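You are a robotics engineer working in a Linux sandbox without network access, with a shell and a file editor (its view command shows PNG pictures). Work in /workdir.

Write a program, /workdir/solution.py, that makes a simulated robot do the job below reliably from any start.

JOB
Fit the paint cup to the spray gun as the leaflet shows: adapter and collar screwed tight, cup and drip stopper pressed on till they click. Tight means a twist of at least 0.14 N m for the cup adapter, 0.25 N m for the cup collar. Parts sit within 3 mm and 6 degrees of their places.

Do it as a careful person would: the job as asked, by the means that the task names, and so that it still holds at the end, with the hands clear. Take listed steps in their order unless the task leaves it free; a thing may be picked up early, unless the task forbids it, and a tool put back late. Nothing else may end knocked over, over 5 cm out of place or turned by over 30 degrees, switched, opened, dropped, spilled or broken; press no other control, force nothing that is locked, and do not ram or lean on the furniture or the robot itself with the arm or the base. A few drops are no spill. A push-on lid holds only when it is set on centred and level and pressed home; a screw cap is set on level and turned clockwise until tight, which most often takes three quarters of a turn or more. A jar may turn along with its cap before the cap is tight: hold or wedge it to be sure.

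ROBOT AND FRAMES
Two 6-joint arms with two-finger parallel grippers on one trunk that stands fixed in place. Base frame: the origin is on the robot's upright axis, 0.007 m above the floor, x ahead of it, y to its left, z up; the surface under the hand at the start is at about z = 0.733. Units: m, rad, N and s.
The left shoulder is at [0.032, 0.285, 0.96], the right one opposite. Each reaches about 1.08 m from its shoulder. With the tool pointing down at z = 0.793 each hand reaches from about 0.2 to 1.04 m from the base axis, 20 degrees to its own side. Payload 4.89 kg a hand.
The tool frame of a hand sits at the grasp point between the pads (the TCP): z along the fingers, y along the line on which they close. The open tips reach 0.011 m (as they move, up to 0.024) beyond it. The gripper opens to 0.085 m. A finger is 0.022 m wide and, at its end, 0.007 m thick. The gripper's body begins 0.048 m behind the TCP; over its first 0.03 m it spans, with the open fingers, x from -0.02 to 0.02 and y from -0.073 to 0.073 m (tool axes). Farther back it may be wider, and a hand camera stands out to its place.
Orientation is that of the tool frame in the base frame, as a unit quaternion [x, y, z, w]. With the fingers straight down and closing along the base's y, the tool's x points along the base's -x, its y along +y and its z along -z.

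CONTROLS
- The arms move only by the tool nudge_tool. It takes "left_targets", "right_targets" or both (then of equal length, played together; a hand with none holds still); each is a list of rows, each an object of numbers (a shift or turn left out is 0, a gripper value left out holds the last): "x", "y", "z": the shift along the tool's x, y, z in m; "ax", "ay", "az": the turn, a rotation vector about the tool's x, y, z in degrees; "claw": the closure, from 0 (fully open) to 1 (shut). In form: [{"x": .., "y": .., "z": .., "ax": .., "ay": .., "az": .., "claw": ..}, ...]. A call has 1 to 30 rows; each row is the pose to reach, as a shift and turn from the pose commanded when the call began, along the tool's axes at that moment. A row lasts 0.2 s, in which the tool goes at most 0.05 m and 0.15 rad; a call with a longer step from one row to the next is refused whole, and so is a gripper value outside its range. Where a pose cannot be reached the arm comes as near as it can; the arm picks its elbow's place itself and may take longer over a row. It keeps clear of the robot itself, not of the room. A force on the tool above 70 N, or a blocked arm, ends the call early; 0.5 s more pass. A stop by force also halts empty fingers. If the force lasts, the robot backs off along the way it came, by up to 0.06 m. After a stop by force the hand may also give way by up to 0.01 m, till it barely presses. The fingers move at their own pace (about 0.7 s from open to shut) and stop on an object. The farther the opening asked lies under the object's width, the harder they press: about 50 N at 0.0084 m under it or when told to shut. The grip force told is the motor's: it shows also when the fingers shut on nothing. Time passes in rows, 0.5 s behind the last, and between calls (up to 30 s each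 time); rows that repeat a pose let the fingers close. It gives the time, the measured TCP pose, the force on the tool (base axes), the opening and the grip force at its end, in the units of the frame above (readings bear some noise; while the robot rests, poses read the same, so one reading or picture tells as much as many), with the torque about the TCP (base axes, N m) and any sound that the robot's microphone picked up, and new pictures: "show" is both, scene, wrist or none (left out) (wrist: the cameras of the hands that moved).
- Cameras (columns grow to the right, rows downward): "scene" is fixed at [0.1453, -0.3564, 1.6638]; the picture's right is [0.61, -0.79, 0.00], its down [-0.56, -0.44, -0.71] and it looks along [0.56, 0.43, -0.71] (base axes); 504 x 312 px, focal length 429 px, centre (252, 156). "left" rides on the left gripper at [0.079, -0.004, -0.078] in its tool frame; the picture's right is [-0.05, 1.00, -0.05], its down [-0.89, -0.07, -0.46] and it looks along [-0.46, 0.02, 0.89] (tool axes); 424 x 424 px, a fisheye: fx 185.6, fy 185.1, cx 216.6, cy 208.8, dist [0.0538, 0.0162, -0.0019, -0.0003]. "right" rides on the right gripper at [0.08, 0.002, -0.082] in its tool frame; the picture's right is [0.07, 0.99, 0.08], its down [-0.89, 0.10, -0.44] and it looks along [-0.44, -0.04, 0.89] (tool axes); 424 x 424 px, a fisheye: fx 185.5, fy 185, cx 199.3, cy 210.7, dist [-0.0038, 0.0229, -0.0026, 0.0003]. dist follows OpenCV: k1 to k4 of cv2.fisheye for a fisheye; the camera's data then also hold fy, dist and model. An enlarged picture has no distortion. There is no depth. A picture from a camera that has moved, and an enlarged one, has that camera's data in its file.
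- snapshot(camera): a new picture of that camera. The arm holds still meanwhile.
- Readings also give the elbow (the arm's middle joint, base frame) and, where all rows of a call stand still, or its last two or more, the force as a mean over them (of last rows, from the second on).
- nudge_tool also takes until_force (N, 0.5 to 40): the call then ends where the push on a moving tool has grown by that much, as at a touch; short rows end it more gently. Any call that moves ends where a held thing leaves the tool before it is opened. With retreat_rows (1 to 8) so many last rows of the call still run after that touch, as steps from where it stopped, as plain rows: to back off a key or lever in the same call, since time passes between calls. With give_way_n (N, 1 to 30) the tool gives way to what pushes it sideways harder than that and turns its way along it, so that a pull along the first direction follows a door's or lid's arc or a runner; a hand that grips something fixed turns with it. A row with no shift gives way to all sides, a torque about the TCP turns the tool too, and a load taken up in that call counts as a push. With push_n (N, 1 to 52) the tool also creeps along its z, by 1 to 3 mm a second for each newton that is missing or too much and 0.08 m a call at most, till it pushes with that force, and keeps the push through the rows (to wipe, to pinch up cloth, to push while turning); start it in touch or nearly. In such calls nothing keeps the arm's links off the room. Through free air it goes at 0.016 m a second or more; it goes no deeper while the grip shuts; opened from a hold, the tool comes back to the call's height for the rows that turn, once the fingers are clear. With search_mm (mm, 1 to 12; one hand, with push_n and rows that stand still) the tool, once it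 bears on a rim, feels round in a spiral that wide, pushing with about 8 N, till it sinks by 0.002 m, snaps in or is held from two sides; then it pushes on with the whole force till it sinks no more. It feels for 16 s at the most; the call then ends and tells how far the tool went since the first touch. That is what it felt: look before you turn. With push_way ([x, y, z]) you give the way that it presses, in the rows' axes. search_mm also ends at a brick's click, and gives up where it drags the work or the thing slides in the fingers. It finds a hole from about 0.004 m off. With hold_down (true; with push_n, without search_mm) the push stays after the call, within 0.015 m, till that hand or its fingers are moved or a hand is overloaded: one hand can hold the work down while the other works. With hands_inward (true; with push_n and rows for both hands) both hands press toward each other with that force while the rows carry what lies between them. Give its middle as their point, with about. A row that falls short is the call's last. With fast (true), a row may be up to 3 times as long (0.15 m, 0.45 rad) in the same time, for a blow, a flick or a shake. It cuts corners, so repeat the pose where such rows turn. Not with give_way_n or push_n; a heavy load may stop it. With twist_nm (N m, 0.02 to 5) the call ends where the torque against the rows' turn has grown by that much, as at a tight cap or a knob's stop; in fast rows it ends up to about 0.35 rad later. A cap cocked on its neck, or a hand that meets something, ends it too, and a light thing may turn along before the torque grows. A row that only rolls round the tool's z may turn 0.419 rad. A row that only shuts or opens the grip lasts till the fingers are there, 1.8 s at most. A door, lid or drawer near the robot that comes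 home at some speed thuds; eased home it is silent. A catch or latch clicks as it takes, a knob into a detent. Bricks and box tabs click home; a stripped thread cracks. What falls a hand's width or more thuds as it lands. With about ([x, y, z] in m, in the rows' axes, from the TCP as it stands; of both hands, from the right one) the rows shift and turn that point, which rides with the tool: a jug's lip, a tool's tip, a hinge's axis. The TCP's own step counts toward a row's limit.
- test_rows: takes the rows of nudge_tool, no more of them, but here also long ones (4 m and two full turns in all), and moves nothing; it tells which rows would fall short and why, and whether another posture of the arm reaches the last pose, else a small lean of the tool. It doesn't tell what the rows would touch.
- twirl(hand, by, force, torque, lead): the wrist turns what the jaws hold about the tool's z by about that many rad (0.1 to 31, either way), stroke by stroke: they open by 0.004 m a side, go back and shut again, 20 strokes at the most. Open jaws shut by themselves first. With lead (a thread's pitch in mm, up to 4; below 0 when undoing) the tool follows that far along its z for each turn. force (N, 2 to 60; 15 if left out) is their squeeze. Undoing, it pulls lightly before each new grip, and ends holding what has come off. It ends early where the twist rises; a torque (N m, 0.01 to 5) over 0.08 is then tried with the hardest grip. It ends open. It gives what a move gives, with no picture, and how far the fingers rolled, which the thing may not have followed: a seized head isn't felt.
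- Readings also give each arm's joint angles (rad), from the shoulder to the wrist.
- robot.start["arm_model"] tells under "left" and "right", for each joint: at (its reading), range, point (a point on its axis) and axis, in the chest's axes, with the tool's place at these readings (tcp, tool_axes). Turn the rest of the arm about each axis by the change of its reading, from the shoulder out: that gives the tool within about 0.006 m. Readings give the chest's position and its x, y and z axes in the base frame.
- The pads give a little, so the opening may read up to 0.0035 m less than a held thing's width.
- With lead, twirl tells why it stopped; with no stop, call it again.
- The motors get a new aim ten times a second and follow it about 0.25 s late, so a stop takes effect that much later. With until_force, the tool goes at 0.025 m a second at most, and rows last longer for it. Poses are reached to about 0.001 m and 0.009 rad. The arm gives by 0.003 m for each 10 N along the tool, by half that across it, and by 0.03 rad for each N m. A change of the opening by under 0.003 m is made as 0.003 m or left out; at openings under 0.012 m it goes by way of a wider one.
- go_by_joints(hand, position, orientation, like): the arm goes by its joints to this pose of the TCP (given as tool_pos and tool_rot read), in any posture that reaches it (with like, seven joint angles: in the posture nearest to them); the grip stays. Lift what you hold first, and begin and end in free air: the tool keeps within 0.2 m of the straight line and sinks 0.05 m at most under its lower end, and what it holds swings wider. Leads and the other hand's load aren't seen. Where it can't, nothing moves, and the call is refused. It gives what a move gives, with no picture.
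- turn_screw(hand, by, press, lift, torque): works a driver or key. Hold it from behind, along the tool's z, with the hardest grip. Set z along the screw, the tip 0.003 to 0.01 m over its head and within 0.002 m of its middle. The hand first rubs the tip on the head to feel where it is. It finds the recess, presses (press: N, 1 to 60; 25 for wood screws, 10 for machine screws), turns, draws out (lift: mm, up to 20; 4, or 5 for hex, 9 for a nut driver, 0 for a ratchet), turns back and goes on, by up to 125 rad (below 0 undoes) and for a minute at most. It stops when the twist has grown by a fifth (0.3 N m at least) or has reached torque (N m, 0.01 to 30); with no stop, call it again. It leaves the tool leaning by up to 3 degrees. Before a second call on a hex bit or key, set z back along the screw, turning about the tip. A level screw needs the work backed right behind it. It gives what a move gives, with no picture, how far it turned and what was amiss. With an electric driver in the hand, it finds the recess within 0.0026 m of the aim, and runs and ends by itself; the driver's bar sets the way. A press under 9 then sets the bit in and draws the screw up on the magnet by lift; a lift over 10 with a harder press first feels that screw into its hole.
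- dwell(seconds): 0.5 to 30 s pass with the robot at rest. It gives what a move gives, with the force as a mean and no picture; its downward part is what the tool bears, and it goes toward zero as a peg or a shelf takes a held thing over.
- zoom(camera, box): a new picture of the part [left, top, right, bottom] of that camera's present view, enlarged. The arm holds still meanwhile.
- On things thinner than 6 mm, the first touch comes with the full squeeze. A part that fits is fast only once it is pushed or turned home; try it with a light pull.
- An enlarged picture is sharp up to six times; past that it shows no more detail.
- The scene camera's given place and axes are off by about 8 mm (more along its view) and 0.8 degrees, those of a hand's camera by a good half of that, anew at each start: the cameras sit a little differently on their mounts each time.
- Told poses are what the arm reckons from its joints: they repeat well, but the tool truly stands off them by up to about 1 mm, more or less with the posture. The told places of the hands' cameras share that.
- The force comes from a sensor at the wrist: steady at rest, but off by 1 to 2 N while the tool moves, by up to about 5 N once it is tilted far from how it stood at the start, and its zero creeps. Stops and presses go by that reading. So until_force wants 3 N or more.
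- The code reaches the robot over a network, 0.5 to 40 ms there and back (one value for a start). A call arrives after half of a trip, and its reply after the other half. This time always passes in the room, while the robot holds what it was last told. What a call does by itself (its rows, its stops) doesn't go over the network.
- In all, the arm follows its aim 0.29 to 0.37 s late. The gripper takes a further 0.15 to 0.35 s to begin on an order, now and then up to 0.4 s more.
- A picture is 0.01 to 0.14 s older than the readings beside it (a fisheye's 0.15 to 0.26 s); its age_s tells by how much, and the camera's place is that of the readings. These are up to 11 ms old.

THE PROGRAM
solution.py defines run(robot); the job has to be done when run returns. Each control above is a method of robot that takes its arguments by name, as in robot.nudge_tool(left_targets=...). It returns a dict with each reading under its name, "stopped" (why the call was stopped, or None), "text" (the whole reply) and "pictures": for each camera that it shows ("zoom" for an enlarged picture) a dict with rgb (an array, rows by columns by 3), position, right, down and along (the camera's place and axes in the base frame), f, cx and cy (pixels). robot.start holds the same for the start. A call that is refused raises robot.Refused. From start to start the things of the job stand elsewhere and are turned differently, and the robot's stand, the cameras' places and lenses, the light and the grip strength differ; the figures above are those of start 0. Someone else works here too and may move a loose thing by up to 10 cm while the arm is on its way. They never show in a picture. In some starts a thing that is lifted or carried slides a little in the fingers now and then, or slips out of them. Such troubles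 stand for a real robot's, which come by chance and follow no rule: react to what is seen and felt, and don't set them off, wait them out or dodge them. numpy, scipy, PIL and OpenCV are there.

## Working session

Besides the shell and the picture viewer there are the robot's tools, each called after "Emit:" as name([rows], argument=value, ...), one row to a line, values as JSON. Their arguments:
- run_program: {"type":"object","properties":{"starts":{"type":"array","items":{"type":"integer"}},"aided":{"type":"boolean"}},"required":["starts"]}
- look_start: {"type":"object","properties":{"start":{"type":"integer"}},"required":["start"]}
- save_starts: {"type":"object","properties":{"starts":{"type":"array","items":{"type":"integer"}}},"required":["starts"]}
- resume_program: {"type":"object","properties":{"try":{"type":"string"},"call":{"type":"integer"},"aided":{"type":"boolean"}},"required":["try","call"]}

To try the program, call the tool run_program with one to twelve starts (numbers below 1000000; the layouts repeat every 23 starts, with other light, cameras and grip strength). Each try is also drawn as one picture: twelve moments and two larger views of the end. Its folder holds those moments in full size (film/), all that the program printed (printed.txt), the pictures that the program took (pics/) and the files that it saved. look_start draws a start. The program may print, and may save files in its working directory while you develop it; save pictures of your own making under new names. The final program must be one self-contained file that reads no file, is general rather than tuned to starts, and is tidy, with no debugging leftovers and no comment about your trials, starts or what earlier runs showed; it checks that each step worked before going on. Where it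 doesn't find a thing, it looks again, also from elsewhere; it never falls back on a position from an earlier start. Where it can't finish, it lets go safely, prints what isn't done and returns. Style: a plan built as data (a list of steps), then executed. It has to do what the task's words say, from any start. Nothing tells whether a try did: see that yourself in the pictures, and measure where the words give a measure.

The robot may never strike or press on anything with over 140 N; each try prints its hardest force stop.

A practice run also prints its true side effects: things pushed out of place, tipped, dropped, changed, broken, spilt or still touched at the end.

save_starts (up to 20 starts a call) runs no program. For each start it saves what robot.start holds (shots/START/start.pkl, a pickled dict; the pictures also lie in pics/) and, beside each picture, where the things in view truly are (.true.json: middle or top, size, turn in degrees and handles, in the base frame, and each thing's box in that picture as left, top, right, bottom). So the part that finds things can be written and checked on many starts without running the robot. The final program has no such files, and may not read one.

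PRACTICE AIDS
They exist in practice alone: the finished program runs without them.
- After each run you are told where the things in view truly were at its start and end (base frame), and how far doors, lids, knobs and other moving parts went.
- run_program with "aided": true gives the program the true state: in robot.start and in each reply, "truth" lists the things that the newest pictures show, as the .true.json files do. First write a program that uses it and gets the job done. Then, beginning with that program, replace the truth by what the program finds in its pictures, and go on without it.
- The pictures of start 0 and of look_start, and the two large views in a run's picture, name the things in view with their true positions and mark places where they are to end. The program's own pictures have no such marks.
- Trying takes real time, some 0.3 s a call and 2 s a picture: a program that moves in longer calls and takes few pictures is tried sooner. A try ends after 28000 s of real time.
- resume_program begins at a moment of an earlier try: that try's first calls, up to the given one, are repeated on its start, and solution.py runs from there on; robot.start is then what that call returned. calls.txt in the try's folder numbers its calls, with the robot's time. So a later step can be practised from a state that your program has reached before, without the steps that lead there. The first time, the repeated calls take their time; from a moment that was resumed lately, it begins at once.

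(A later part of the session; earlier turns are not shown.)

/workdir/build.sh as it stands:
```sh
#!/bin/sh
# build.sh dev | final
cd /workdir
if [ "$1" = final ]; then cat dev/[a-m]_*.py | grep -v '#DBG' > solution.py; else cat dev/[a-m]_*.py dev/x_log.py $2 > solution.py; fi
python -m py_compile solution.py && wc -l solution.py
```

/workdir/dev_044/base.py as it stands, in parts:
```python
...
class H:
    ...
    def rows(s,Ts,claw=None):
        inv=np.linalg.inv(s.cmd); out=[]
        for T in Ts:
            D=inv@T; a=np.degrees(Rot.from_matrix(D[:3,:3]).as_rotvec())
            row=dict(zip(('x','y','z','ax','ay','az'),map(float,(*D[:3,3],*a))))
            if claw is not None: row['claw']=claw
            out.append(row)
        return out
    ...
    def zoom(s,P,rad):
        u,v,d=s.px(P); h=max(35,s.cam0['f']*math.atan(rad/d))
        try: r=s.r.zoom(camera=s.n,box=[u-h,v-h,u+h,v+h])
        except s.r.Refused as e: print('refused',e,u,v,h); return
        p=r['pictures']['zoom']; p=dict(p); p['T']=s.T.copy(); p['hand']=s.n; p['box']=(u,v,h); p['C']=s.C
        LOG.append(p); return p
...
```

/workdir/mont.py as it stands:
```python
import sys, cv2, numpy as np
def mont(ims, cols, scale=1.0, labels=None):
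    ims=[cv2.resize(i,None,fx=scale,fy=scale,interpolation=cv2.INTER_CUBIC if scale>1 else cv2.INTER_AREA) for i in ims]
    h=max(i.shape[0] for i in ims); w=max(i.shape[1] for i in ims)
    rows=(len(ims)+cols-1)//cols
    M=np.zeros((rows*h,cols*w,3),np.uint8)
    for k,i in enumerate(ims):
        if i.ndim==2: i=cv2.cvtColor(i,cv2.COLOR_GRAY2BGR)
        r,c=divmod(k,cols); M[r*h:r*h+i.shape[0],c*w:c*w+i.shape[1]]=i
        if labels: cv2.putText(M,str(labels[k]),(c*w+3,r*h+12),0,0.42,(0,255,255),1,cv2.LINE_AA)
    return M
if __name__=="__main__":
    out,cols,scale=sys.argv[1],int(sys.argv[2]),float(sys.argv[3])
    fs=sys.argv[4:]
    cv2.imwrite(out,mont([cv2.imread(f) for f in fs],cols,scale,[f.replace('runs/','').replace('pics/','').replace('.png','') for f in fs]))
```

Emit:
run_program(starts=[80,81,82,83,84,85,86,87,88,89,90,91])

```text
start 80: the program ran to its end; ended at 938 s after 477 calls; force stops 0; side effects: none; picture: runs/044_start80/film.png
truly, at the start (base frame, m): inlet strainer middle [0.8, 0.046, 0.751], turned -56.0 degrees; cup sieve middle [0.627, -0.208, 0.747], turned 74.0 degrees; cup lid middle [0.766, -0.402, 0.75], turned 114.0 degrees; cup adapter middle [0.736, 0.025, 0.749], turned -175.0 degrees; paint cup middle [0.743, 0.34, 0.76], turned -158.0 degrees; cup collar middle [0.883, -0.3, 0.748], turned -167.0 degrees; drip stopper middle [0.795, -0.2, 0.742], turned 32.0 degrees; cup holder middle [0.78, 0.217, 0.743], turned -122.0 degrees
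truly, at the end (base frame, m): inlet strainer middle [0.835, -0.042, 0.874], turned 64.0 degrees; cup sieve middle [0.835, -0.043, 0.949], turned 71.0 degrees; cup lid middle [0.834, -0.043, 0.969], turned 126.0 degrees; cup adapter middle [0.835, -0.043, 0.871], turned -138.0 degrees; paint cup middle [0.835, -0.043, 0.913], turned 163.0 degrees; cup collar middle [0.835, -0.043, 0.954], turned -5.0 degrees; drip stopper middle [0.834, -0.043, 0.987], turned -150.0 degrees
Setback: the right hand did not get there: stopped in row 6 (right hand): the held thing left the tool
Setback: the cup lid is no longer where it was
Done: the cup is fitted.

start 81: the program ran to its end; ended at 1043 s after 672 calls; force stops 0; side effects: none; picture: runs/044_start81/film.png
truly, at the start (base frame, m): cup sieve middle [0.791, -0.181, 0.753], turned 61.0 degrees; cup lid middle [0.702, -0.102, 0.757], turned 24.0 degrees; cup adapter middle [0.805, -0.289, 0.755], turned -11.0 degrees; paint cup middle [0.742, 0.145, 0.767], turned -8.0 degrees; cup collar middle [0.692, -0.378, 0.754], turned 130.0 degrees; cup holder middle [0.848, 0.213, 0.749], turned -86.0 degrees
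truly, at the end (base frame, m): cup sieve middle [0.88, -0.057, 0.961], turned 117.0 degrees; cup lid middle [0.88, -0.057, 0.981], turned 31.0 degrees; cup adapter middle [0.88, -0.057, 0.881], turned -141.0 degrees; paint cup middle [0.88, -0.057, 0.923], turned -49.0 degrees; cup collar middle [0.88, -0.057, 0.965], turned -13.0 degrees; drip stopper middle [0.88, -0.057, 0.999], turned 154.0 degrees
Setback: the paint cup is no longer where it was
Done: the cup is fitted.

start 82: the program ran to its end; ended at 835 s after 438 calls; force stops 0; side effects: none; picture: runs/044_start82/film.png
truly, at the start (base frame, m): inlet strainer middle [0.643, -0.007, 0.748], turned -19.0 degrees; cup sieve middle [0.771, -0.292, 0.744], turned -95.0 degrees; cup lid middle [0.814, -0.428, 0.748], turned 174.0 degrees; cup adapter middle [0.632, -0.179, 0.746], turned -40.0 degrees; paint cup middle [0.906, -0.004, 0.756], turned 24.0 degrees; cup collar middle [0.663, -0.364, 0.745], turned -145.0 degrees; drip stopper middle [0.773, -0.068, 0.74], turned 139.0 degrees; cup holder middle [0.813, 0.098, 0.741], turned -89.0 degrees
truly, at the end (base frame, m): cup sieve middle [0.838, -0.135, 0.929], turned -112.0 degrees; cup lid middle [0.837, -0.135, 0.947], turned -173.0 degrees; cup adapter middle [0.837, -0.135, 0.858], turned 85.0 degrees; paint cup middle [0.837, -0.135, 0.896], turned -179.0 degrees; cup collar middle [0.837, -0.135, 0.933], turned 38.0 degrees; drip stopper middle [0.837, -0.135, 0.963], turned 102.0 degrees
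Done: the cup is fitted.

start 83: the program ran to its end; ended at 820 s after 429 calls; force stops 0; side effects: none; picture: runs/044_start83/film.png
truly, at the start (base frame, m): inlet strainer middle [0.721, 0.218, 0.763], turned -166.0 degrees; cup sieve middle [0.664, 0.147, 0.759], turned -179.0 degrees; cup lid middle [0.88, 0.105, 0.762], turned 14.0 degrees; cup adapter middle [0.71, 0.639, 0.761], turned 61.0 degrees; paint cup middle [0.607, 0.515, 0.772], turned -1.0 degrees; cup collar middle [0.657, 0.348, 0.76], turned 85.0 degrees; drip stopper middle [0.771, 0.59, 0.754], turned 150.0 degrees
truly, at the end (base frame, m): cup sieve middle [0.794, 0.297, 0.965], turned -167.0 degrees; cup lid middle [0.794, 0.297, 0.986], turned -36.0 degrees; cup adapter middle [0.794, 0.297, 0.886], turned 170.0 degrees; paint cup middle [0.794, 0.297, 0.928], turned -169.0 degrees; cup collar middle [0.794, 0.297, 0.97], turned 40.0 degrees; drip stopper middle [0.794, 0.297, 1.004], turned -172.0 degrees
Done: the cup is fitted.

start 84: the program ran to its end; ended at 886 s after 459 calls; force stops 0; side effects: none; picture: runs/044_start84/film.png
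truly, at the start (base frame, m): inlet strainer middle [0.884, 0.178, 0.75], turned -110.0 degrees; cup sieve middle [0.645, 0.127, 0.746], turned 35.0 degrees; cup lid middle [0.73, -0.078, 0.75], turned 54.0 degrees; cup adapter middle [0.795, -0.1, 0.748], turned 91.0 degrees; paint cup middle [0.706, 0.005, 0.759], turned 154.0 degrees; cup collar middle [0.747, -0.186, 0.747], turned -103.0 degrees; drip stopper middle [0.79, 0.197, 0.742], turned 87.0 degrees
truly, at the end (base frame, m): cup sieve middle [0.848, 0.103, 0.937], turned 34.0 degrees; cup lid middle [0.848, 0.103, 0.955], turned 68.0 degrees; cup adapter middle [0.848, 0.103, 0.864], turned -137.0 degrees; paint cup middle [0.848, 0.103, 0.903], turned 164.0 degrees; cup collar middle [0.848, 0.103, 0.941], turned -64.0 degrees; drip stopper middle [0.848, 0.103, 0.972], turned 176.0 degrees
Done: the cup is fitted.

start 85: the program ran to its end; ended at 784 s after 405 calls; force stops 0; side effects: none; picture: runs/044_start85/film.png
truly, at the start (base frame, m): inlet strainer middle [0.645, 0.204, 0.763], turned 148.0 degrees; cup sieve middle [0.757, 0.075, 0.759], turned 174.0 degrees; cup lid middle [0.847, -0.053, 0.762], turned 62.0 degrees; cup adapter middle [0.728, 0.287, 0.761], turned -83.0 degrees; paint cup middle [0.647, 0.401, 0.772], turned 15.0 degrees; cup collar middle [0.711, -0.179, 0.76], turned 41.0 degrees; drip stopper middle [0.691, 0.176, 0.755], turned 2.0 degrees; cup holder middle [0.816, 0.339, 0.755], turned -63.0 degrees
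truly, at the end (base frame, m): inlet strainer middle [0.857, 0.089, 0.885], turned 88.0 degrees; cup sieve middle [0.858, 0.09, 0.958], turned 172.0 degrees; cup lid middle [0.857, 0.09, 0.978], turned 0.0 degrees; cup adapter middle [0.857, 0.09, 0.882], turned -128.0 degrees; paint cup middle [0.857, 0.09, 0.923], turned -151.0 degrees; cup collar middle [0.857, 0.09, 0.963], turned -73.0 degrees; drip stopper middle [0.857, 0.09, 0.996], turned -164.0 degrees
Done: the cup is fitted.

start 86: the program ran to its end; ended at 862 s after 437 calls; force stops 0; side effects: none; picture: runs/044_start86/film.png
truly, at the start (base frame, m): inlet strainer middle [0.685, 0.047, 0.755], turned 7.0 degrees; cup sieve middle [0.976, 0.071, 0.751], turned 11.0 degrees; cup lid middle [0.834, 0.186, 0.755], turned 132.0 degrees; cup adapter middle [0.74, 0.384, 0.753], turned -100.0 degrees; paint cup middle [0.748, -0.163, 0.764], turned -72.0 degrees; cup collar middle [0.913, -0.338, 0.752], turned -41.0 degrees; drip stopper middle [0.7, 0.175, 0.747], turned -34.0 degrees; cup holder middle [0.693, 0.287, 0.748], turned -64.0 degrees
truly, at the end (base frame, m): cup sieve middle [0.877, 0.079, 0.951], turned 81.0 degrees; cup lid middle [0.876, 0.079, 0.971], turned 173.0 degrees; cup adapter middle [0.877, 0.079, 0.874], turned 89.0 degrees; paint cup middle [0.877, 0.079, 0.915], turned 178.0 degrees; cup collar middle [0.877, 0.079, 0.956], turned 169.0 degrees; drip stopper middle [0.876, 0.079, 0.989], turned -135.0 degrees
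Setback: the paint cup is no longer where it was
Done: the cup is fitted.

start 87: the program ran to its end; ended at 1059 s after 533 calls; force stops 0; side effects: none; picture: runs/044_start87/film.png
truly, at the start (base frame, m): inlet strainer middle [0.865, -0.036, 0.763], turned 29.0 degrees; cup sieve middle [0.737, 0.199, 0.758], turned 61.0 degrees; cup lid middle [0.819, 0.505, 0.762], turned -162.0 degrees; cup adapter middle [0.656, 0.187, 0.761], turned 4.0 degrees; paint cup middle [0.556, 0.42, 0.772], turned 138.0 degrees; cup collar middle [0.712, 0.033, 0.759], turned 96.0 degrees; drip stopper middle [0.624, 0.516, 0.754], turned 176.0 degrees; cup holder middle [0.707, 0.468, 0.755], turned -96.0 degrees
truly, at the end (base frame, m): inlet strainer middle [0.816, 0.234, 0.894], turned 135.0 degrees; cup sieve middle [0.816, 0.234, 0.973], turned 31.0 degrees; cup lid middle [0.817, 0.234, 0.994], turned -176.0 degrees; cup adapter middle [0.817, 0.234, 0.891], turned -84.0 degrees; paint cup middle [0.817, 0.234, 0.935], turned -165.0 degrees; cup collar middle [0.817, 0.234, 0.978], turned 158.0 degrees; drip stopper middle [0.817, 0.234, 1.013], turned -164.0 degrees
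Setback: the left hand did not get there: stopped in row 6 (left hand): the held thing left the tool
Setback: the right hand did not get there: stopped in row 6 (right hand): the held thing left the tool
Setback: the left hand did not get there: stopped in row 6 (left hand): the held thing left the tool
Done: the cup is fitted.

start 88: the program ran to its end; ended at 922 s after 457 calls; force stops 0; side effects: none; picture: runs/044_start88/film.png
truly, at the start (base frame, m): 
truly, at the end (base frame, m): inlet strainer middle [0.851, 0.115, 0.88], turned 25.0 degrees; cup sieve middle [0.851, 0.115, 0.957], turned -127.0 degrees; cup lid middle [0.851, 0.116, 0.977], turned -50.0 degrees; cup adapter middle [0.851, 0.115, 0.877], turned 146.0 degrees; paint cup middle [0.851, 0.115, 0.92], turned 174.0 degrees; cup collar middle [0.851, 0.115, 0.962], turned -123.0 degrees; drip stopper middle [0.851, 0.116, 0.996], turned -150.0 degrees
Setback: the left hand did not get there: stopped in row 8 (left hand): the held thing left the tool
Setback: the cup lid is no longer where it was
Done: the cup is fitted.

start 89: the program ran to its end; ended at 833 s after 425 calls; force stops 0; side effects: none; picture: runs/044_start89/film.png
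truly, at the start (base frame, m): inlet strainer middle [0.689, 0.213, 0.762], turned 22.0 degrees; cup sieve middle [0.748, -0.012, 0.758], turned 174.0 degrees; cup lid middle [0.753, 0.095, 0.761], turned -165.0 degrees; cup adapter middle [0.852, 0.32, 0.76], turned 151.0 degrees; paint cup middle [0.688, 0.28, 0.77], turned 135.0 degrees; cup collar middle [0.874, -0.091, 0.759], turned 7.0 degrees; drip stopper middle [0.81, 0.388, 0.754], turned 23.0 degrees; cup holder middle [0.759, 0.434, 0.755], turned -92.0 degrees
truly, at the end (base frame, m): inlet strainer middle [0.841, 0.184, 0.877], turned -113.0 degrees; cup sieve middle [0.841, 0.184, 0.947], turned -151.0 degrees; cup lid middle [0.841, 0.184, 0.965], turned -156.0 degrees; cup adapter middle [0.841, 0.184, 0.874], turned 7.0 degrees; paint cup middle [0.841, 0.184, 0.913], turned -180.0 degrees; cup collar middle [0.841, 0.184, 0.951], turned -169.0 degrees; drip stopper middle [0.841, 0.184, 0.982], turned -166.0 degrees
Done: the cup is fitted.

start 90: the program ran to its end; ended at 1446 s after 701 calls; force stops 0; side effects: none; picture: runs/044_start90/film.png
truly, at the start (base frame, m): inlet strainer middle [1.036, -0.169, 0.765], turned -40.0 degrees; cup sieve middle [0.579, -0.519, 0.761], turned 84.0 degrees; cup lid middle [0.65, -0.698, 0.764], turned -7.0 degrees; cup adapter middle [0.906, -0.322, 0.763], turned -70.0 degrees; paint cup middle [0.682, -0.223, 0.774], turned 148.0 degrees; cup collar middle [0.619, -0.369, 0.762], turned 87.0 degrees
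truly, at the end (base frame, m): cup sieve middle [0.778, -0.38, 0.97], turned -159.0 degrees; cup lid middle [0.778, -0.381, 0.991], turned 19.0 degrees; cup adapter middle [0.779, -0.38, 0.89], turned -81.0 degrees; paint cup middle [0.779, -0.38, 0.933], turned -103.0 degrees; cup collar middle [0.779, -0.38, 0.975], turned -76.0 degrees; drip stopper middle [0.778, -0.381, 1.01], turned 166.0 degrees
Setback: the right hand did not get there: stopped in row 6 (right hand): the held thing left the tool
Setback: there is no way to take the inlet strainer
Setback: the right hand did not get there: stopped in row 16 (right hand): the held thing left the tool
Setback: the inlet strainer is not to be found
Setback: the inlet strainer is not to be found
Setback: the right hand did not get there: stopped in row 6 (right hand): the held thing left the tool
Setback: the right hand did not get there: stopped in row 7 (right hand): the held thing left the tool
Setback: the right hand did not get there: stopped in row 6 (right hand): the held thing left the tool
Setback: the right hand did not get there: stopped in row 9 (right hand): the held thing left the tool
Done: the cup is fitted.

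start 91: the program ran to its end; ended at 902 s after 464 calls; force stops 0; side effects: none; picture: runs/044_start91/film.png
truly, at the start (base frame, m): cup sieve middle [0.767, -0.443, 0.746], turned 89.0 degrees; cup lid middle [0.715, 0.023, 0.749], turned -120.0 degrees; cup adapter middle [0.793, -0.072, 0.748], turned -37.0 degrees; paint cup middle [0.894, -0.661, 0.758], turned 113.0 degrees; cup collar middle [0.759, -0.532, 0.747], turned -76.0 degrees
truly, at the end (base frame, m): cup sieve middle [0.892, -0.293, 0.936], turned 132.0 degrees; cup lid middle [0.892, -0.293, 0.955], turned -152.0 degrees; cup adapter middle [0.892, -0.293, 0.863], turned 160.0 degrees; paint cup middle [0.892, -0.293, 0.902], turned 178.0 degrees; cup collar middle [0.892, -0.293, 0.94], turned 83.0 degrees; drip stopper middle [0.892, -0.293, 0.972], turned 123.0 degrees
Done: the cup is fitted.
```

```bash
cd /workdir; ls runs/044_start90 runs/044_start90/film; ls runs/044_start90/pics | wc -l; ls runs/044_start90/pics | tail -4; awk '{print $4}' runs/044_start81/calls.txt | uniq -c | awk '$1>8{printf "%s:%s ",$2,$1}'; echo; awk '{print $4}' runs/044_start81/calls.txt | sort | uniq -c; awk '{print $4}' runs/044_start82/calls.txt | sort | uniq -c;  awk '{print $4}' runs/044_start82/calls.txt | uniq -c | awk '$1>8{printf "%s:%s ",$2,$1}'
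python3 - <<'E'
import glob,cv2
from mont import mont
ims=[];lab=[]
for s in range(80,92):
    f=sorted(glob.glob(f'runs/044_start{s}/pics/*.png'))[-1]; ims.append(cv2.imread(f)); lab.append(str(s))
cv2.imwrite('tmp/end44.png',mont(ims,6,0.55,lab))
E
```

```text
runs/044_start90:
calls.txt
film
film.png
pics
printed.txt
solution.py

runs/044_start90/film:
00_0s.png
01_42s.png
02_88s.png
03_142s.png
04_207s.png
05_311s.png
06_489s.png
07_704s.png
08_915s.png
09_1070s.png
10_1254s.png
11_1446s.png
488
747_zoom.json
747_zoom.png
757_zoom.json
757_zoom.png
nudge_tool:77 nudge_tool:12 nudge_tool:14 nudge_tool:12 nudge_tool:12 nudge_tool:12 
    233 dwell
    348 nudge_tool
     91 zoom
     57 dwell
    288 nudge_tool
     93 zoom
nudge_tool:62 nudge_tool:10 nudge_tool:37 nudge_tool:9 nudge_tool:9 
```

View /workdir/tmp/end44.png

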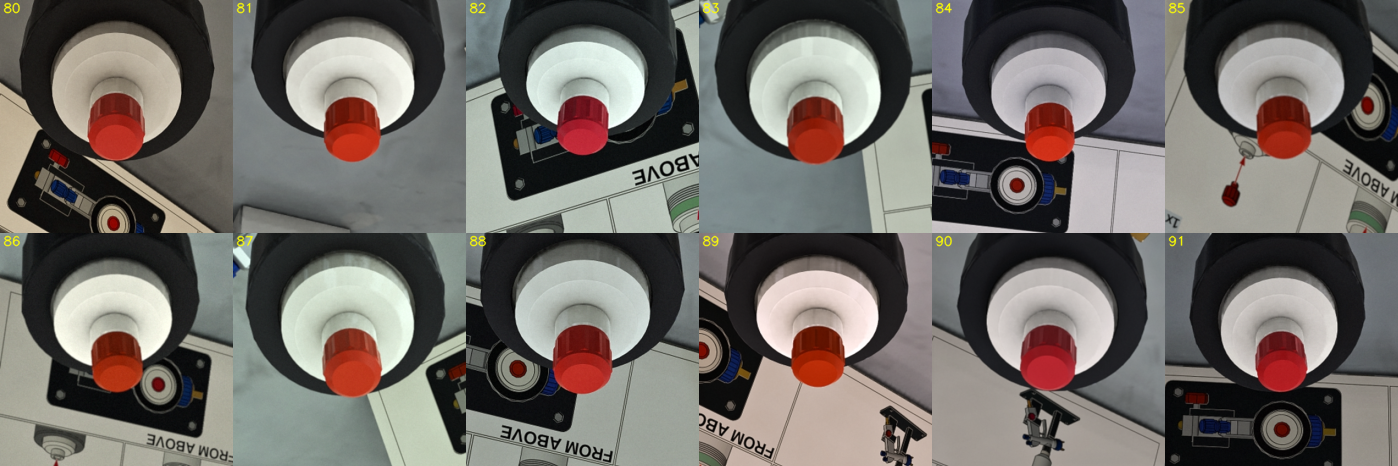

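View /workdir/runs/044_start90/film.png

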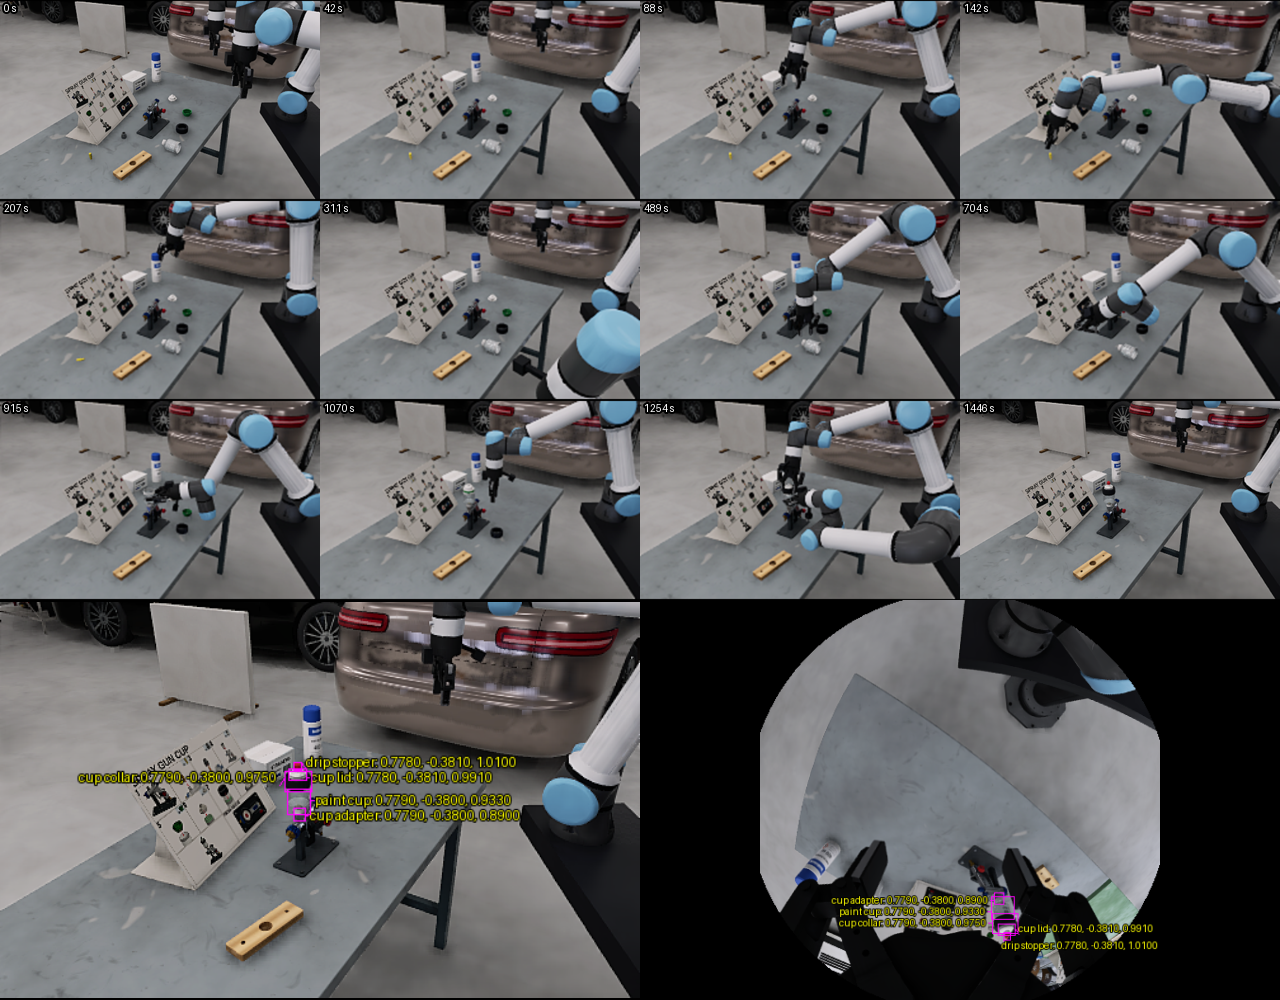

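```bash
cd /workdir; awk '{printf "%s", substr($4,1,1)} END{print ""}' runs/044_start81/calls.txt; for s in 80 82 83 84 85 86 87 88 89 90 91; do echo -n "$s:$(grep -c dwell runs/044_start$s/calls.txt) "; done; echo; for f in runs/03[0-9]_start*/log.txt runs/041_start*/log.txt; do n=$(grep -c "tighten" $f); if [ $n -gt 3 ]; then echo $f $n; grep -E "tighten|hold|screwing" $f | cut -c1-110; fi; done | head -50
python3 - <<'E'
import glob,cv2,numpy as np
from mont import mont
ims=[];lab=[]
for s in (81,82,83,84,86,90,91):
    fs=sorted(glob.glob(f'runs/044_start{s}/pics/*zoom.png')); hit=[]
    for f in fs:
        im=cv2.imread(f).astype(float); b,g,r=im[...,0],im[...,1],im[...,2]
        y=((np.minimum(r,g)>1.8*b+10)&(g>0.72*r))[112:312,112:312].mean()
        if y>0.12: hit.append(f)
    ims.append(cv2.imread(hit[-1])); lab.append(f'{s} {hit[-1][-12:-9]}')
cv2.imwrite('tmp/str44.png',mont(ims,7,0.48,lab))
E
```

```text
nnzznzznzznzznzznzznzznzznzznnzznzznzznzznzznzznzznzznzznznznznnnznznznznznnznznnnznnnnznnnnznznznznnnznnnnznnnnnnnnnnnnnnnnnnnnnnnnnnnnnnnnnnnnnnnnnnnnnnnnnnnnnnnnnnnnnnnnnnnnnnnnnnnnnddnnddddnddddnddddnddddnddddnddddnddddnddddnddddnddddnnnznnnznznznznznznznnnznnnndndndnnznnnnnnnnnnnnznnnznznznznnnnznnnnznnznznnznznnnnznnnnnznnznnznznznnnznnnnnznnnnnnnnnnnnnnddnnddddnddddnddddnddddnddddnddddnddddnddddnddddnddddnddddnddddnddddnddddnnnnnnnnnnnnddnnddddnddddnddddnddddnddddnddddnddddnddddnddddnddddnddddnddddnddddnddddnnnnnnnddnnddddnddddnddddnddddnddddnddddnddddnddddnddddnddddnddddnddddnddddnddddnnnnnnnnnnnnddnnddddnddddnddddnnnnnnznnnnznznznznnnnznnnnznnnnnnnnnnnnzn
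80:45 82:57 83:60 84:69 85:36 86:41 87:49 88:41 89:48 90:32 91:68 
```

View /workdir/tmp/str44.png

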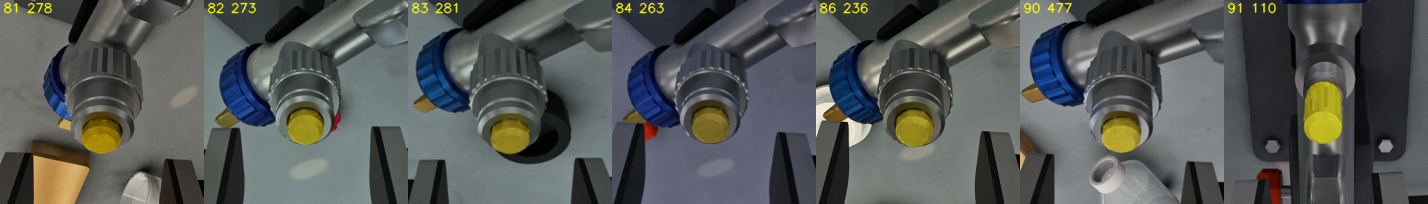

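```bash
cd /workdir; cp solution.py final_044.py; ./build.sh dev
```

```text
2016 solution.py
```

Emit:
run_program(starts=[81], aided=true)

```text
start 81: the program ran to its end; ended at 838 s after 498 calls; force stops 0; side effects: none; picture: runs/045_start81/film.png
truly, at the start (base frame, m): cup sieve middle [0.791, -0.181, 0.753], turned 61.0 degrees; cup lid middle [0.702, -0.102, 0.757], turned 24.0 degrees; cup adapter middle [0.805, -0.289, 0.755], turned -11.0 degrees; paint cup middle [0.742, 0.145, 0.767], turned -8.0 degrees; cup collar middle [0.692, -0.378, 0.754], turned 130.0 degrees; cup holder middle [0.848, 0.213, 0.749], turned -86.0 degrees
truly, at the end (base frame, m): cup sieve middle [0.88, -0.057, 0.961], turned 75.0 degrees; cup lid middle [0.88, -0.056, 0.981], turned 22.0 degrees; cup adapter middle [0.88, -0.057, 0.881], turned -147.0 degrees; paint cup middle [0.88, -0.057, 0.923], turned 149.0 degrees; cup collar middle [0.88, -0.057, 0.965], turned -16.0 degrees; drip stopper middle [0.88, -0.056, 0.999], turned 149.0 degrees
Done: the cup is fitted.
```

```bash
cd /workdir; cp final_044.py solution.py; sed -n '/STEP set the collar/,/STEP set the drip/p' runs/045_start81/log.txt | grep -v -E "rival|perch|candidate" | cut -c1-150 | head -90
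```

```text
 516.2 c302 v75 STEP set the collar on the cup
 524.0 c306 v77 located <collar [ 691.8 -377.8  740.8] ax [0. 0. 1.] x1.059> (true [ 0.2 -0.2  0.3] tilt 0/0)
 524.0 c306 v77   seat [-187.4311 -321.1085 -218.1311] 0.0001146 (true [-187.2 -321.3 -217.8] tilt 0/0)
 524.0 c306 v77 carry 0.4165 right None pick (h 165 lean -15 roll 0) place (h 195 lean -15 roll 0) seat <collar [ 6.1  0.  22.1] ax [-0.259  0.    -0.
 528.7 c308 v78   there 0.7176 [ 0.0815 -0.1946  0.    ] (true [0.1 0.  0.3] tilt 0/0)
 531.6 c310 v79   there 0.5131 [0.3567 0.0896 0.    ] (true [-0.2 -0.1  0.3] tilt 0/0)
 535.6 c312 v79    route [0.2, 0.2] [0.0124 0.0093] [ 69 -38   7] [ 69 -38  11] [ 88 -11  32] [88 -6 29]
 540.8 c314 v80   load 0.7667 [-0.1026 -0.0318 -0.0178] 0.5362 0.7667 prior (true [ 0.3 -0.4  0.2] tilt 0/0) seen (true [ 0.3 -0.4  0.2] tilt 0/0)
 545.0 c316 v80   at [ 0.054   0.1247 -1.4977] proud -1.498
 545.0 c316 v80   at [ 0.054   0.1247 -1.4977] proud -1.498
 548.3 c319 v81   seat [-0.0034 -0.1079 -1.2902] 0.7085 (true [ 0.8 -0.3 -0.8] tilt 0/0)
 548.3 c319 v81 STEP screw the collar tight
 548.3 c319 v81 screwing 2.307 right (h 276 lean -25 roll 0) 25 (h 150 lean -85 roll -0)
 556.3 c321 v81     trimmed [ 1.7 -0.1  3.8] [ 0.004  0.008 -0.002]
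 564.1 c323 v81     trimmed [ 1.1653  2.0013 -1.1635] [-0.0028 -0.0005  0.0013]
 569.0 c325 v81   hold 51.2 51.3 [ 1.93  0.81 -4.31]
 576.0 c327 v81     trimmed [-1.1298  0.0425 -2.2149] [-0.0069  0.0003  0.0018]
 586.8 c331 v81   stroke False 144 0.12 [0.2 0.1 2.9] -1.115
 600.0 c336 v81   stroke False 287.7 0.15 [-1.5 -1.2  2.5] -1.015
 613.8 c341 v81   stroke False 431.6 0.12 [-0.6 -1.5  3.3] -0.7149
 627.8 c346 v81   stroke False 575.2 0.16 [ 0.4 -0.5  2.4] -1.215
 641.5 c351 v81   stroke True 718.8 0.11 [-1.5 -0.6  0.1] -1.215
 646.4 c355 v81     twist 0.09088 7.115e-06 [1.29 0.2  1.57]
 651.5 c361 v81     twist 0.139 0.01716 [ 2.17 -0.23  2.15]
 656.4 c366 v81     twist 0.171 0.02541 [ 1.65 -0.5   1.78]
 661.3 c371 v81     twist 0.1438 0.01671 [ 1.22 -0.21  1.84]
 666.3 c376 v81     twist 0.1706 0.03088 [ 1.24 -1.16  1.4 ]
 671.2 c381 v81     twist 0.1469 0.01811 [-0.36 -1.01  2.3 ]
 676.1 c386 v81     twist 0.1503 0.02757 [ 0.78 -0.63  1.32]
 681.0 c391 v81     twist 0.126 0.0245 [1.05 0.17 0.93]
 685.9 c396 v81     twist 0.1172 0.02959 [ 0.88 -0.77  0.69]
 690.8 c401 v81     twist 0.09073 0.0215 [ 0.83 -0.61  1.74]
 695.8 c406 v81     twist 0.0901 0.02749 [ 0.7  -0.14  0.25]
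 700.7 c411 v81     twist 0.1612 0.007173 [ 1.08 -0.72  1.51]
 705.6 c416 v81     twist 0.1108 0.01246 [ 0.73 -0.36  0.79]
 710.5 c421 v81     twist 0.1159 0.02897 [1.62 0.1  0.7 ]
 715.4 c426 v81     twist 0.1634 0.02085 [ 1.57 -0.29  1.44]
 720.9 c429 v81     twist 0.1213 6.478e-05 [ 1.74 -0.47  1.02]
 720.9 c429 v81   tighten 0.07251 35 zero after 0.03038
 732.6 c433 v81   stroke True 132.2 -0.06 [-0.2  0.   0.3] -1.015
 737.3 c437 v81     twist 0.1169 0.01536 [1.68 0.26 1.32]
 742.4 c443 v81     twist 0.3008 0.1066 [3.   0.57 1.61]
 747.3 c448 v81     twist 0.3363 0.1322 [ 3.14 -0.03  1.64]
 752.2 c453 v81     twist 0.3971 0.08082 [ 2.95 -0.04  1.98]
 757.1 c458 v81     twist 0.617 0.07115 [3.51 0.43 2.91]
 762.8 c461 v81     twist 0.1227 1.212e-05 [2.13 0.18 1.41]
 762.8 c461 v81   tighten 0.5001 10 zero after 0.00575
 770.4 c466 v82   seat [0.4306 0.1385 0.6094] 0.7253 (true [ 0.8 -0.3  0.2] tilt 0/0)
 770.4 c466 v82 STEP set the drip stopper into the lid
```

```bash
cd /workdir; cmp solution.py runs/044_start80/solution.py && echo same; grep -c -E "DBG|note\(|truth" solution.py
```

```text
same
0
```

Emit:
run_program(starts=[92,93,94,95,96,97,98,99,100,101,102])

```text
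start 92: the program ran to its end; ended at 952 s after 511 calls; force stops 0; side effects: none; picture: runs/046_start92/film.png
truly, at the start (base frame, m): inlet strainer middle [0.605, 0.255, 0.748], turned -6.0 degrees; cup sieve middle [0.733, 0.122, 0.744], turned -141.0 degrees; cup lid middle [0.627, 0.064, 0.748], turned 128.0 degrees; cup adapter middle [0.804, -0.157, 0.746], turned 171.0 degrees; paint cup middle [0.719, -0.166, 0.757], turned -2.0 degrees; cup collar middle [0.88, -0.342, 0.745], turned -22.0 degrees; drip stopper middle [0.713, -0.038, 0.74], turned -125.0 degrees; cup holder middle [0.766, 0.301, 0.741], turned -49.0 degrees
truly, at the end (base frame, m): cup sieve middle [0.853, 0.037, 0.94], turned -141.0 degrees; cup lid middle [0.852, 0.038, 0.959], turned 127.0 degrees; cup adapter middle [0.853, 0.037, 0.865], turned 10.0 degrees; paint cup middle [0.853, 0.037, 0.905], turned -125.0 degrees; cup collar middle [0.853, 0.037, 0.944], turned -93.0 degrees; drip stopper middle [0.852, 0.038, 0.976], turned -166.0 degrees
Setback: the paint cup is no longer where it was
Setback: the paint cup does not go into its seat
Done: the cup is fitted.

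start 93: the program ran to its end; ended at 862 s after 457 calls; force stops 0; side effects: none; picture: runs/046_start93/film.png
truly, at the start (base frame, m): inlet strainer middle [0.973, -0.29, 0.759], turned -49.0 degrees; cup sieve middle [0.801, -0.394, 0.755], turned 116.0 degrees; cup lid middle [0.976, 0.078, 0.759], turned 65.0 degrees; cup adapter middle [0.664, -0.359, 0.757], turned 55.0 degrees; paint cup middle [0.884, -0.309, 0.768], turned 50.0 degrees; cup collar middle [0.599, -0.43, 0.756], turned -104.0 degrees; drip stopper middle [0.725, -0.182, 0.751], turned -61.0 degrees
truly, at the end (base frame, m): cup sieve middle [0.82, -0.233, 0.956], turned 145.0 degrees; cup lid middle [0.82, -0.232, 0.975], turned 34.0 degrees; cup adapter middle [0.82, -0.233, 0.879], turned -94.0 degrees; paint cup middle [0.82, -0.233, 0.92], turned 178.0 degrees; cup collar middle [0.82, -0.233, 0.96], turned 48.0 degrees; drip stopper middle [0.82, -0.232, 0.993], turned -165.0 degrees
Setback: the cup sieve is no longer where it was
Done: the cup is fitted.

start 94: the program ran to its end; ended at 759 s after 383 calls; force stops 0; side effects: none; picture: runs/046_start94/film.png
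truly, at the start (base frame, m): inlet strainer middle [0.903, 0.348, 0.747], turned -24.0 degrees; cup sieve middle [0.691, 0.325, 0.743], turned -100.0 degrees; cup lid middle [0.715, 0.047, 0.746], turned -56.0 degrees; cup adapter middle [0.915, 0.261, 0.745], turned -22.0 degrees; paint cup middle [0.712, 0.159, 0.755], turned -178.0 degrees; cup collar middle [0.832, 0.062, 0.744], turned -64.0 degrees; drip stopper middle [0.757, -0.009, 0.739], turned -89.0 degrees
truly, at the end (base frame, m): cup sieve middle [0.903, 0.156, 0.936], turned -116.0 degrees; cup lid middle [0.903, 0.156, 0.955], turned -42.0 degrees; cup adapter middle [0.903, 0.156, 0.862], turned 105.0 degrees; paint cup middle [0.903, 0.156, 0.902], turned -151.0 degrees; cup collar middle [0.903, 0.156, 0.941], turned -37.0 degrees; drip stopper middle [0.903, 0.156, 0.973], turned -136.0 degrees
Done: the cup is fitted.

start 95: the program ran to its end; ended at 871 s after 438 calls; force stops 0; side effects: none; picture: runs/046_start95/film.png
truly, at the start (base frame, m): inlet strainer middle [0.76, -0.012, 0.746], turned -47.0 degrees; cup sieve middle [0.957, -0.081, 0.742], turned 45.0 degrees; cup lid middle [0.717, -0.337, 0.746], turned 28.0 degrees; cup adapter middle [0.982, 0.062, 0.744], turned -59.0 degrees; paint cup middle [0.685, -0.098, 0.755], turned -36.0 degrees; cup collar middle [0.888, -0.369, 0.743], turned 30.0 degrees; drip stopper middle [0.78, 0.047, 0.738], turned 93.0 degrees
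truly, at the end (base frame, m): cup lid middle [0.869, -0.183, 0.96], turned 25.0 degrees; cup adapter middle [0.869, -0.183, 0.865], turned 109.0 degrees; paint cup middle [0.869, -0.183, 0.905], turned 149.0 degrees; cup collar middle [0.869, -0.183, 0.945], turned -10.0 degrees; drip stopper middle [0.869, -0.183, 0.978], turned 152.0 degrees
Done: the cup is fitted.

start 96: the program ran to its end; ended at 710 s after 383 calls; force stops 0; side effects: none; picture: runs/046_start96/film.png
truly, at the start (base frame, m): cup sieve middle [0.71, -0.4, 0.744], turned 136.0 degrees; cup lid middle [0.625, -0.271, 0.747], turned 44.0 degrees; cup adapter middle [0.738, -0.007, 0.746], turned -135.0 degrees; paint cup middle [0.927, -0.11, 0.756], turned 14.0 degrees; cup collar middle [0.682, -0.517, 0.745], turned 84.0 degrees; drip stopper middle [0.782, -0.405, 0.74], turned -81.0 degrees; cup holder middle [0.848, -0.033, 0.74], turned -122.0 degrees
truly, at the end (base frame, m): cup sieve middle [0.805, -0.243, 0.938], turned 134.0 degrees; cup lid middle [0.804, -0.243, 0.957], turned 42.0 degrees; cup adapter middle [0.804, -0.243, 0.863], turned 101.0 degrees; paint cup middle [0.804, -0.243, 0.903], turned -138.0 degrees; cup collar middle [0.804, -0.243, 0.943], turned 166.0 degrees; drip stopper middle [0.804, -0.243, 0.974], turned 165.0 degrees
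Done: the cup is fitted.

start 97: the program ran to its end; ended at 804 s after 407 calls; force stops 0; side effects: none; picture: runs/046_start97/film.png
truly, at the start (base frame, m): inlet strainer middle [0.728, 0.149, 0.763], turned -161.0 degrees; cup sieve middle [0.84, -0.264, 0.76], turned -161.0 degrees; cup lid middle [0.704, -0.395, 0.763], turned 19.0 degrees; cup adapter middle [0.931, 0.062, 0.761], turned 107.0 degrees; paint cup middle [0.768, 0.031, 0.772], turned 138.0 degrees; cup collar middle [0.669, -0.038, 0.76], turned 37.0 degrees
truly, at the end (base frame, m): cup sieve middle [0.871, -0.11, 0.951], turned 138.0 degrees; cup lid middle [0.871, -0.109, 0.97], turned 48.0 degrees; cup adapter middle [0.871, -0.11, 0.878], turned -2.0 degrees; paint cup middle [0.871, -0.11, 0.917], turned -164.0 degrees; cup collar middle [0.871, -0.11, 0.956], turned -50.0 degrees; drip stopper middle [0.871, -0.109, 0.987], turned -164.0 degrees
Done: the cup is fitted.

start 98: the program ran to its end; ended at 902 s after 467 calls; force stops 0; side effects: none; picture: runs/046_start98/film.png
truly, at the start (base frame, m): inlet strainer middle [0.781, -0.02, 0.752], turned -140.0 degrees; cup sieve middle [0.922, 0.046, 0.748], turned 20.0 degrees; cup lid middle [0.75, -0.16, 0.752], turned -85.0 degrees; cup adapter middle [0.682, 0.445, 0.75], turned 72.0 degrees; paint cup middle [0.704, 0.304, 0.761], turned -28.0 degrees; cup collar middle [0.703, 0.169, 0.749], turned -94.0 degrees; drip stopper middle [0.79, 0.05, 0.744], turned -15.0 degrees
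truly, at the end (base frame, m): cup lid middle [0.851, 0.187, 0.973], turned 1.0 degrees; cup adapter middle [0.852, 0.187, 0.874], turned -20.0 degrees; paint cup middle [0.852, 0.187, 0.917], turned -167.0 degrees; cup collar middle [0.852, 0.187, 0.958], turned -83.0 degrees; drip stopper middle [0.851, 0.187, 0.992], turned -141.0 degrees
Setback: the left hand did not get there: stopped in row 6 (left hand): the held thing left the tool
Setback: the left hand did not get there: stopped in row 7 (left hand): the held thing left the tool
Done: the cup is fitted.

start 99: the program ran to its end; ended at 908 s after 461 calls; force stops 0; side effects: none; picture: runs/046_start99/film.png
truly, at the start (base frame, m): inlet strainer middle [0.779, 0.055, 0.762], turned -147.0 degrees; cup sieve middle [0.739, -0.036, 0.757], turned -33.0 degrees; cup lid middle [0.901, -0.253, 0.761], turned 176.0 degrees; cup adapter middle [0.649, -0.077, 0.759], turned -45.0 degrees; paint cup middle [0.77, 0.245, 0.771], turned 86.0 degrees; cup collar middle [0.73, -0.138, 0.758], turned 22.0 degrees
truly, at the end (base frame, m): cup sieve middle [0.854, -0.042, 0.971], turned -48.0 degrees; cup lid middle [0.854, -0.042, 0.992], turned -172.0 degrees; cup adapter middle [0.854, -0.042, 0.889], turned -145.0 degrees; paint cup middle [0.854, -0.042, 0.933], turned 148.0 degrees; cup collar middle [0.854, -0.042, 0.976], turned -95.0 degrees; drip stopper middle [0.854, -0.042, 1.011], turned -164.0 degrees
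Setback: the right hand did not get there: stopped in row 6 (right hand): the held thing left the tool
Done: the cup is fitted.

start 100: the program ran to its end; ended at 933 s after 510 calls; force stops 0; side effects: none; picture: runs/046_start100/film.png
truly, at the start (base frame, m): cup sieve middle [0.662, -0.071, 0.75], turned 87.0 degrees; cup lid middle [0.705, -0.201, 0.753], turned 53.0 degrees; cup adapter middle [0.936, -0.026, 0.752], turned 47.0 degrees; paint cup middle [0.769, 0.285, 0.763], turned -177.0 degrees; cup collar middle [0.963, -0.334, 0.751], turned 100.0 degrees; drip stopper middle [0.683, 0.123, 0.746], turned 87.0 degrees
truly, at the end (base frame, m): cup sieve middle [0.854, -0.09, 0.951], turned 79.0 degrees; cup lid middle [0.854, -0.09, 0.971], turned -57.0 degrees; paint cup middle [0.854, -0.09, 0.915], turned -112.0 degrees; cup collar middle [0.854, -0.09, 0.956], turned 118.0 degrees; drip stopper middle [0.854, -0.09, 0.989], turned 155.0 degrees
Setback: the paint cup is no longer where it was
Setback: the right hand did not get there: stopped in row 6 (right hand): the held thing left the tool
Done: the cup is fitted.

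start 101: the program ran to its end; ended at 2501 s after 1119 calls; force stops 0; side effects: cup body on the floor; picture: runs/046_start101/film.png
truly, at the start (base frame, m): inlet strainer middle [0.925, 0.204, 0.749], turned -34.0 degrees; cup sieve middle [0.733, -0.052, 0.745], turned -87.0 degrees; cup lid middle [0.643, 0.168, 0.748], turned -24.0 degrees; cup adapter middle [0.713, 0.158, 0.747], turned -82.0 degrees; paint cup middle [0.697, 0.056, 0.757], turned 107.0 degrees; cup collar middle [0.845, -0.266, 0.746], turned -179.0 degrees; drip stopper middle [0.784, 0.132, 0.741], turned 18.0 degrees
truly, at the end (base frame, m): inlet strainer middle [0.837, 0.031, 0.863], turned -124.0 degrees; cup sieve middle [0.733, -0.052, 0.745], turned -87.0 degrees; cup lid middle [0.643, 0.17, 0.748], turned -24.0 degrees; cup adapter middle [0.837, 0.031, 0.86], turned 132.0 degrees; paint cup middle [1.115, 0.253, 0.017], turned 159.0 degrees; cup collar middle [0.845, -0.266, 0.746], turned -179.0 degrees; drip stopper middle [0.784, 0.132, 0.741], turned 18.0 degrees
Setback: the left hand did not get there: stopped in row 5 (left hand): the held thing left the tool
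Setback: the left hand did not get there: stopped in row 6 (left hand): the held thing left the tool
Setback: the left hand did not get there: stopped in row 10 (left hand): the held thing left the tool
Setback: the left hand did not get there: stopped in row 4 (left hand): the held thing left the tool
Setback: the paint cup is not to be found
Setback: the paint cup is not to be found
Setback: the paint cup is not to be found
Setback: the paint cup is not to be found
Setback: the paint cup is not to be found
Setback: the paint cup is not to be found
Setback: the paint cup is not to be found
Setback: the paint cup is not to be found
Setback: the paint cup is not to be found
Setback: the paint cup is not to be found
Setback: the paint cup is not to be found
Setback: the paint cup is not to be found
Setback: the paint cup is not to be found
Setback: the paint cup is not to be found
Not done: set the cup on the adapter; press the cup on till it clicks; put the sieve into the cup; put the lid on; set the collar on the cup; screw the collar tight; set the drip stopper into the lid; press the drip stopper in till it clicks

start 102: the program ran to its end; ended at 745 s after 381 calls; force stops 0; side effects: none; picture: runs/046_start102/film.png
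truly, at the start (base frame, m): inlet strainer middle [0.869, -0.218, 0.754], turned -116.0 degrees; cup sieve middle [0.687, -0.456, 0.75], turned 47.0 degrees; cup lid middle [0.773, -0.351, 0.754], turned 7.0 degrees; cup adapter middle [0.967, -0.217, 0.752], turned 151.0 degrees; paint cup middle [0.817, -0.148, 0.764], turned -109.0 degrees; cup collar middle [0.79, -0.457, 0.751], turned 57.0 degrees; drip stopper middle [0.826, -0.001, 0.746], turned 3.0 degrees
truly, at the end (base frame, m): inlet strainer middle [0.895, -0.314, 0.883], turned -15.0 degrees; cup sieve middle [0.895, -0.314, 0.961], turned 59.0 degrees; cup lid middle [0.895, -0.313, 0.982], turned 18.0 degrees; cup adapter middle [0.895, -0.314, 0.88], turned -39.0 degrees; paint cup middle [0.895, -0.314, 0.923], turned 163.0 degrees; cup collar middle [0.895, -0.314, 0.966], turned -5.0 degrees; drip stopper middle [0.895, -0.313, 1.001], turned 166.0 degrees
Done: the cup is fitted.
```

```bash
cd /workdir; cmp solution.py runs/046_start101/solution.py && echo same; awk '{printf "%s", substr($4,1,1)} END{print ""}' runs/046_start101/calls.txt | cut -c1-520
python3 - <<'E'
import glob,cv2,numpy as np
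from mont import mont
S=(92,93,94,95,96,97,98,99,100,102); rows=[[],[],[]]; labs=[[],[],[]]
for s in S:
    fs=sorted(glob.glob(f'runs/046_start{s}/pics/*zoom.png'),key=lambda f:int(f.split('/')[-1].split('_')[0])); Y=[];G=[]
    for f in fs:
        im=cv2.imread(f).astype(float); b,g,r=im[...,0],im[...,1],im[...,2]
        if ((np.minimum(r,g)>1.8*b+10)&(g>0.68*r))[112:312,112:312].mean()>0.1: Y.append(f)
        if (g>1.35*np.maximum(r,b)+5)[60:364,60:364].mean()>0.04: G.append(f)
    for k,f in enumerate((Y[-1],G[-1],fs[-1])):
        rows[k].append(cv2.imread(f)); labs[k].append(f'{s} {f.split("/")[-1][:3]}')
cv2.imwrite('tmp/end46.png',mont(sum(rows,[]),10,0.36,sum(labs,[])))
E
grep -c "held thing left" runs/044_start*/printed.txt runs/046_start*/printed.txt | grep -v ':0'
```

```text
same
nnzznzznzznzznzznzznzznzznzznnzznzznzznzznzznzznzznzznzznznznznnznznznznznznznnnznnnnznznznznznnnnnnznznznznznznznznnnnnnzznzznzznzznnnzznzznzznzznnnznznznznznznnnnnnznznznznznznznznnnnnnznznznznznznznznnnznnnnznnnnnnnnnnnnnnnnnnnnnnnnnnnnnnnnnnnnnnnnnnnnnnnnnnnnnnnnnnnnnnnnnnnnnnnnnddnnddddnddddnddddnddddnddddnddddnddddnddddnnnznznznznznznznznznzznzznzznzznnnzznzznzznnzznnznznnznznnznznnnnznznznznznznznznzznzznzznzznnnzznzznnzznzznnznznnznnznnnnznznzznzznzznzznnnnzznnzznzznzznnznznznznznznznznznznznznznznnzznzznzz
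runs/044_start80/printed.txt:1
runs/044_start87/printed.txt:3
runs/044_start88/printed.txt:1
runs/044_start90/printed.txt:6
runs/046_start100/printed.txt:1
runs/046_start101/printed.txt:4
runs/046_start98/printed.txt:2
runs/046_start99/printed.txt:1
```

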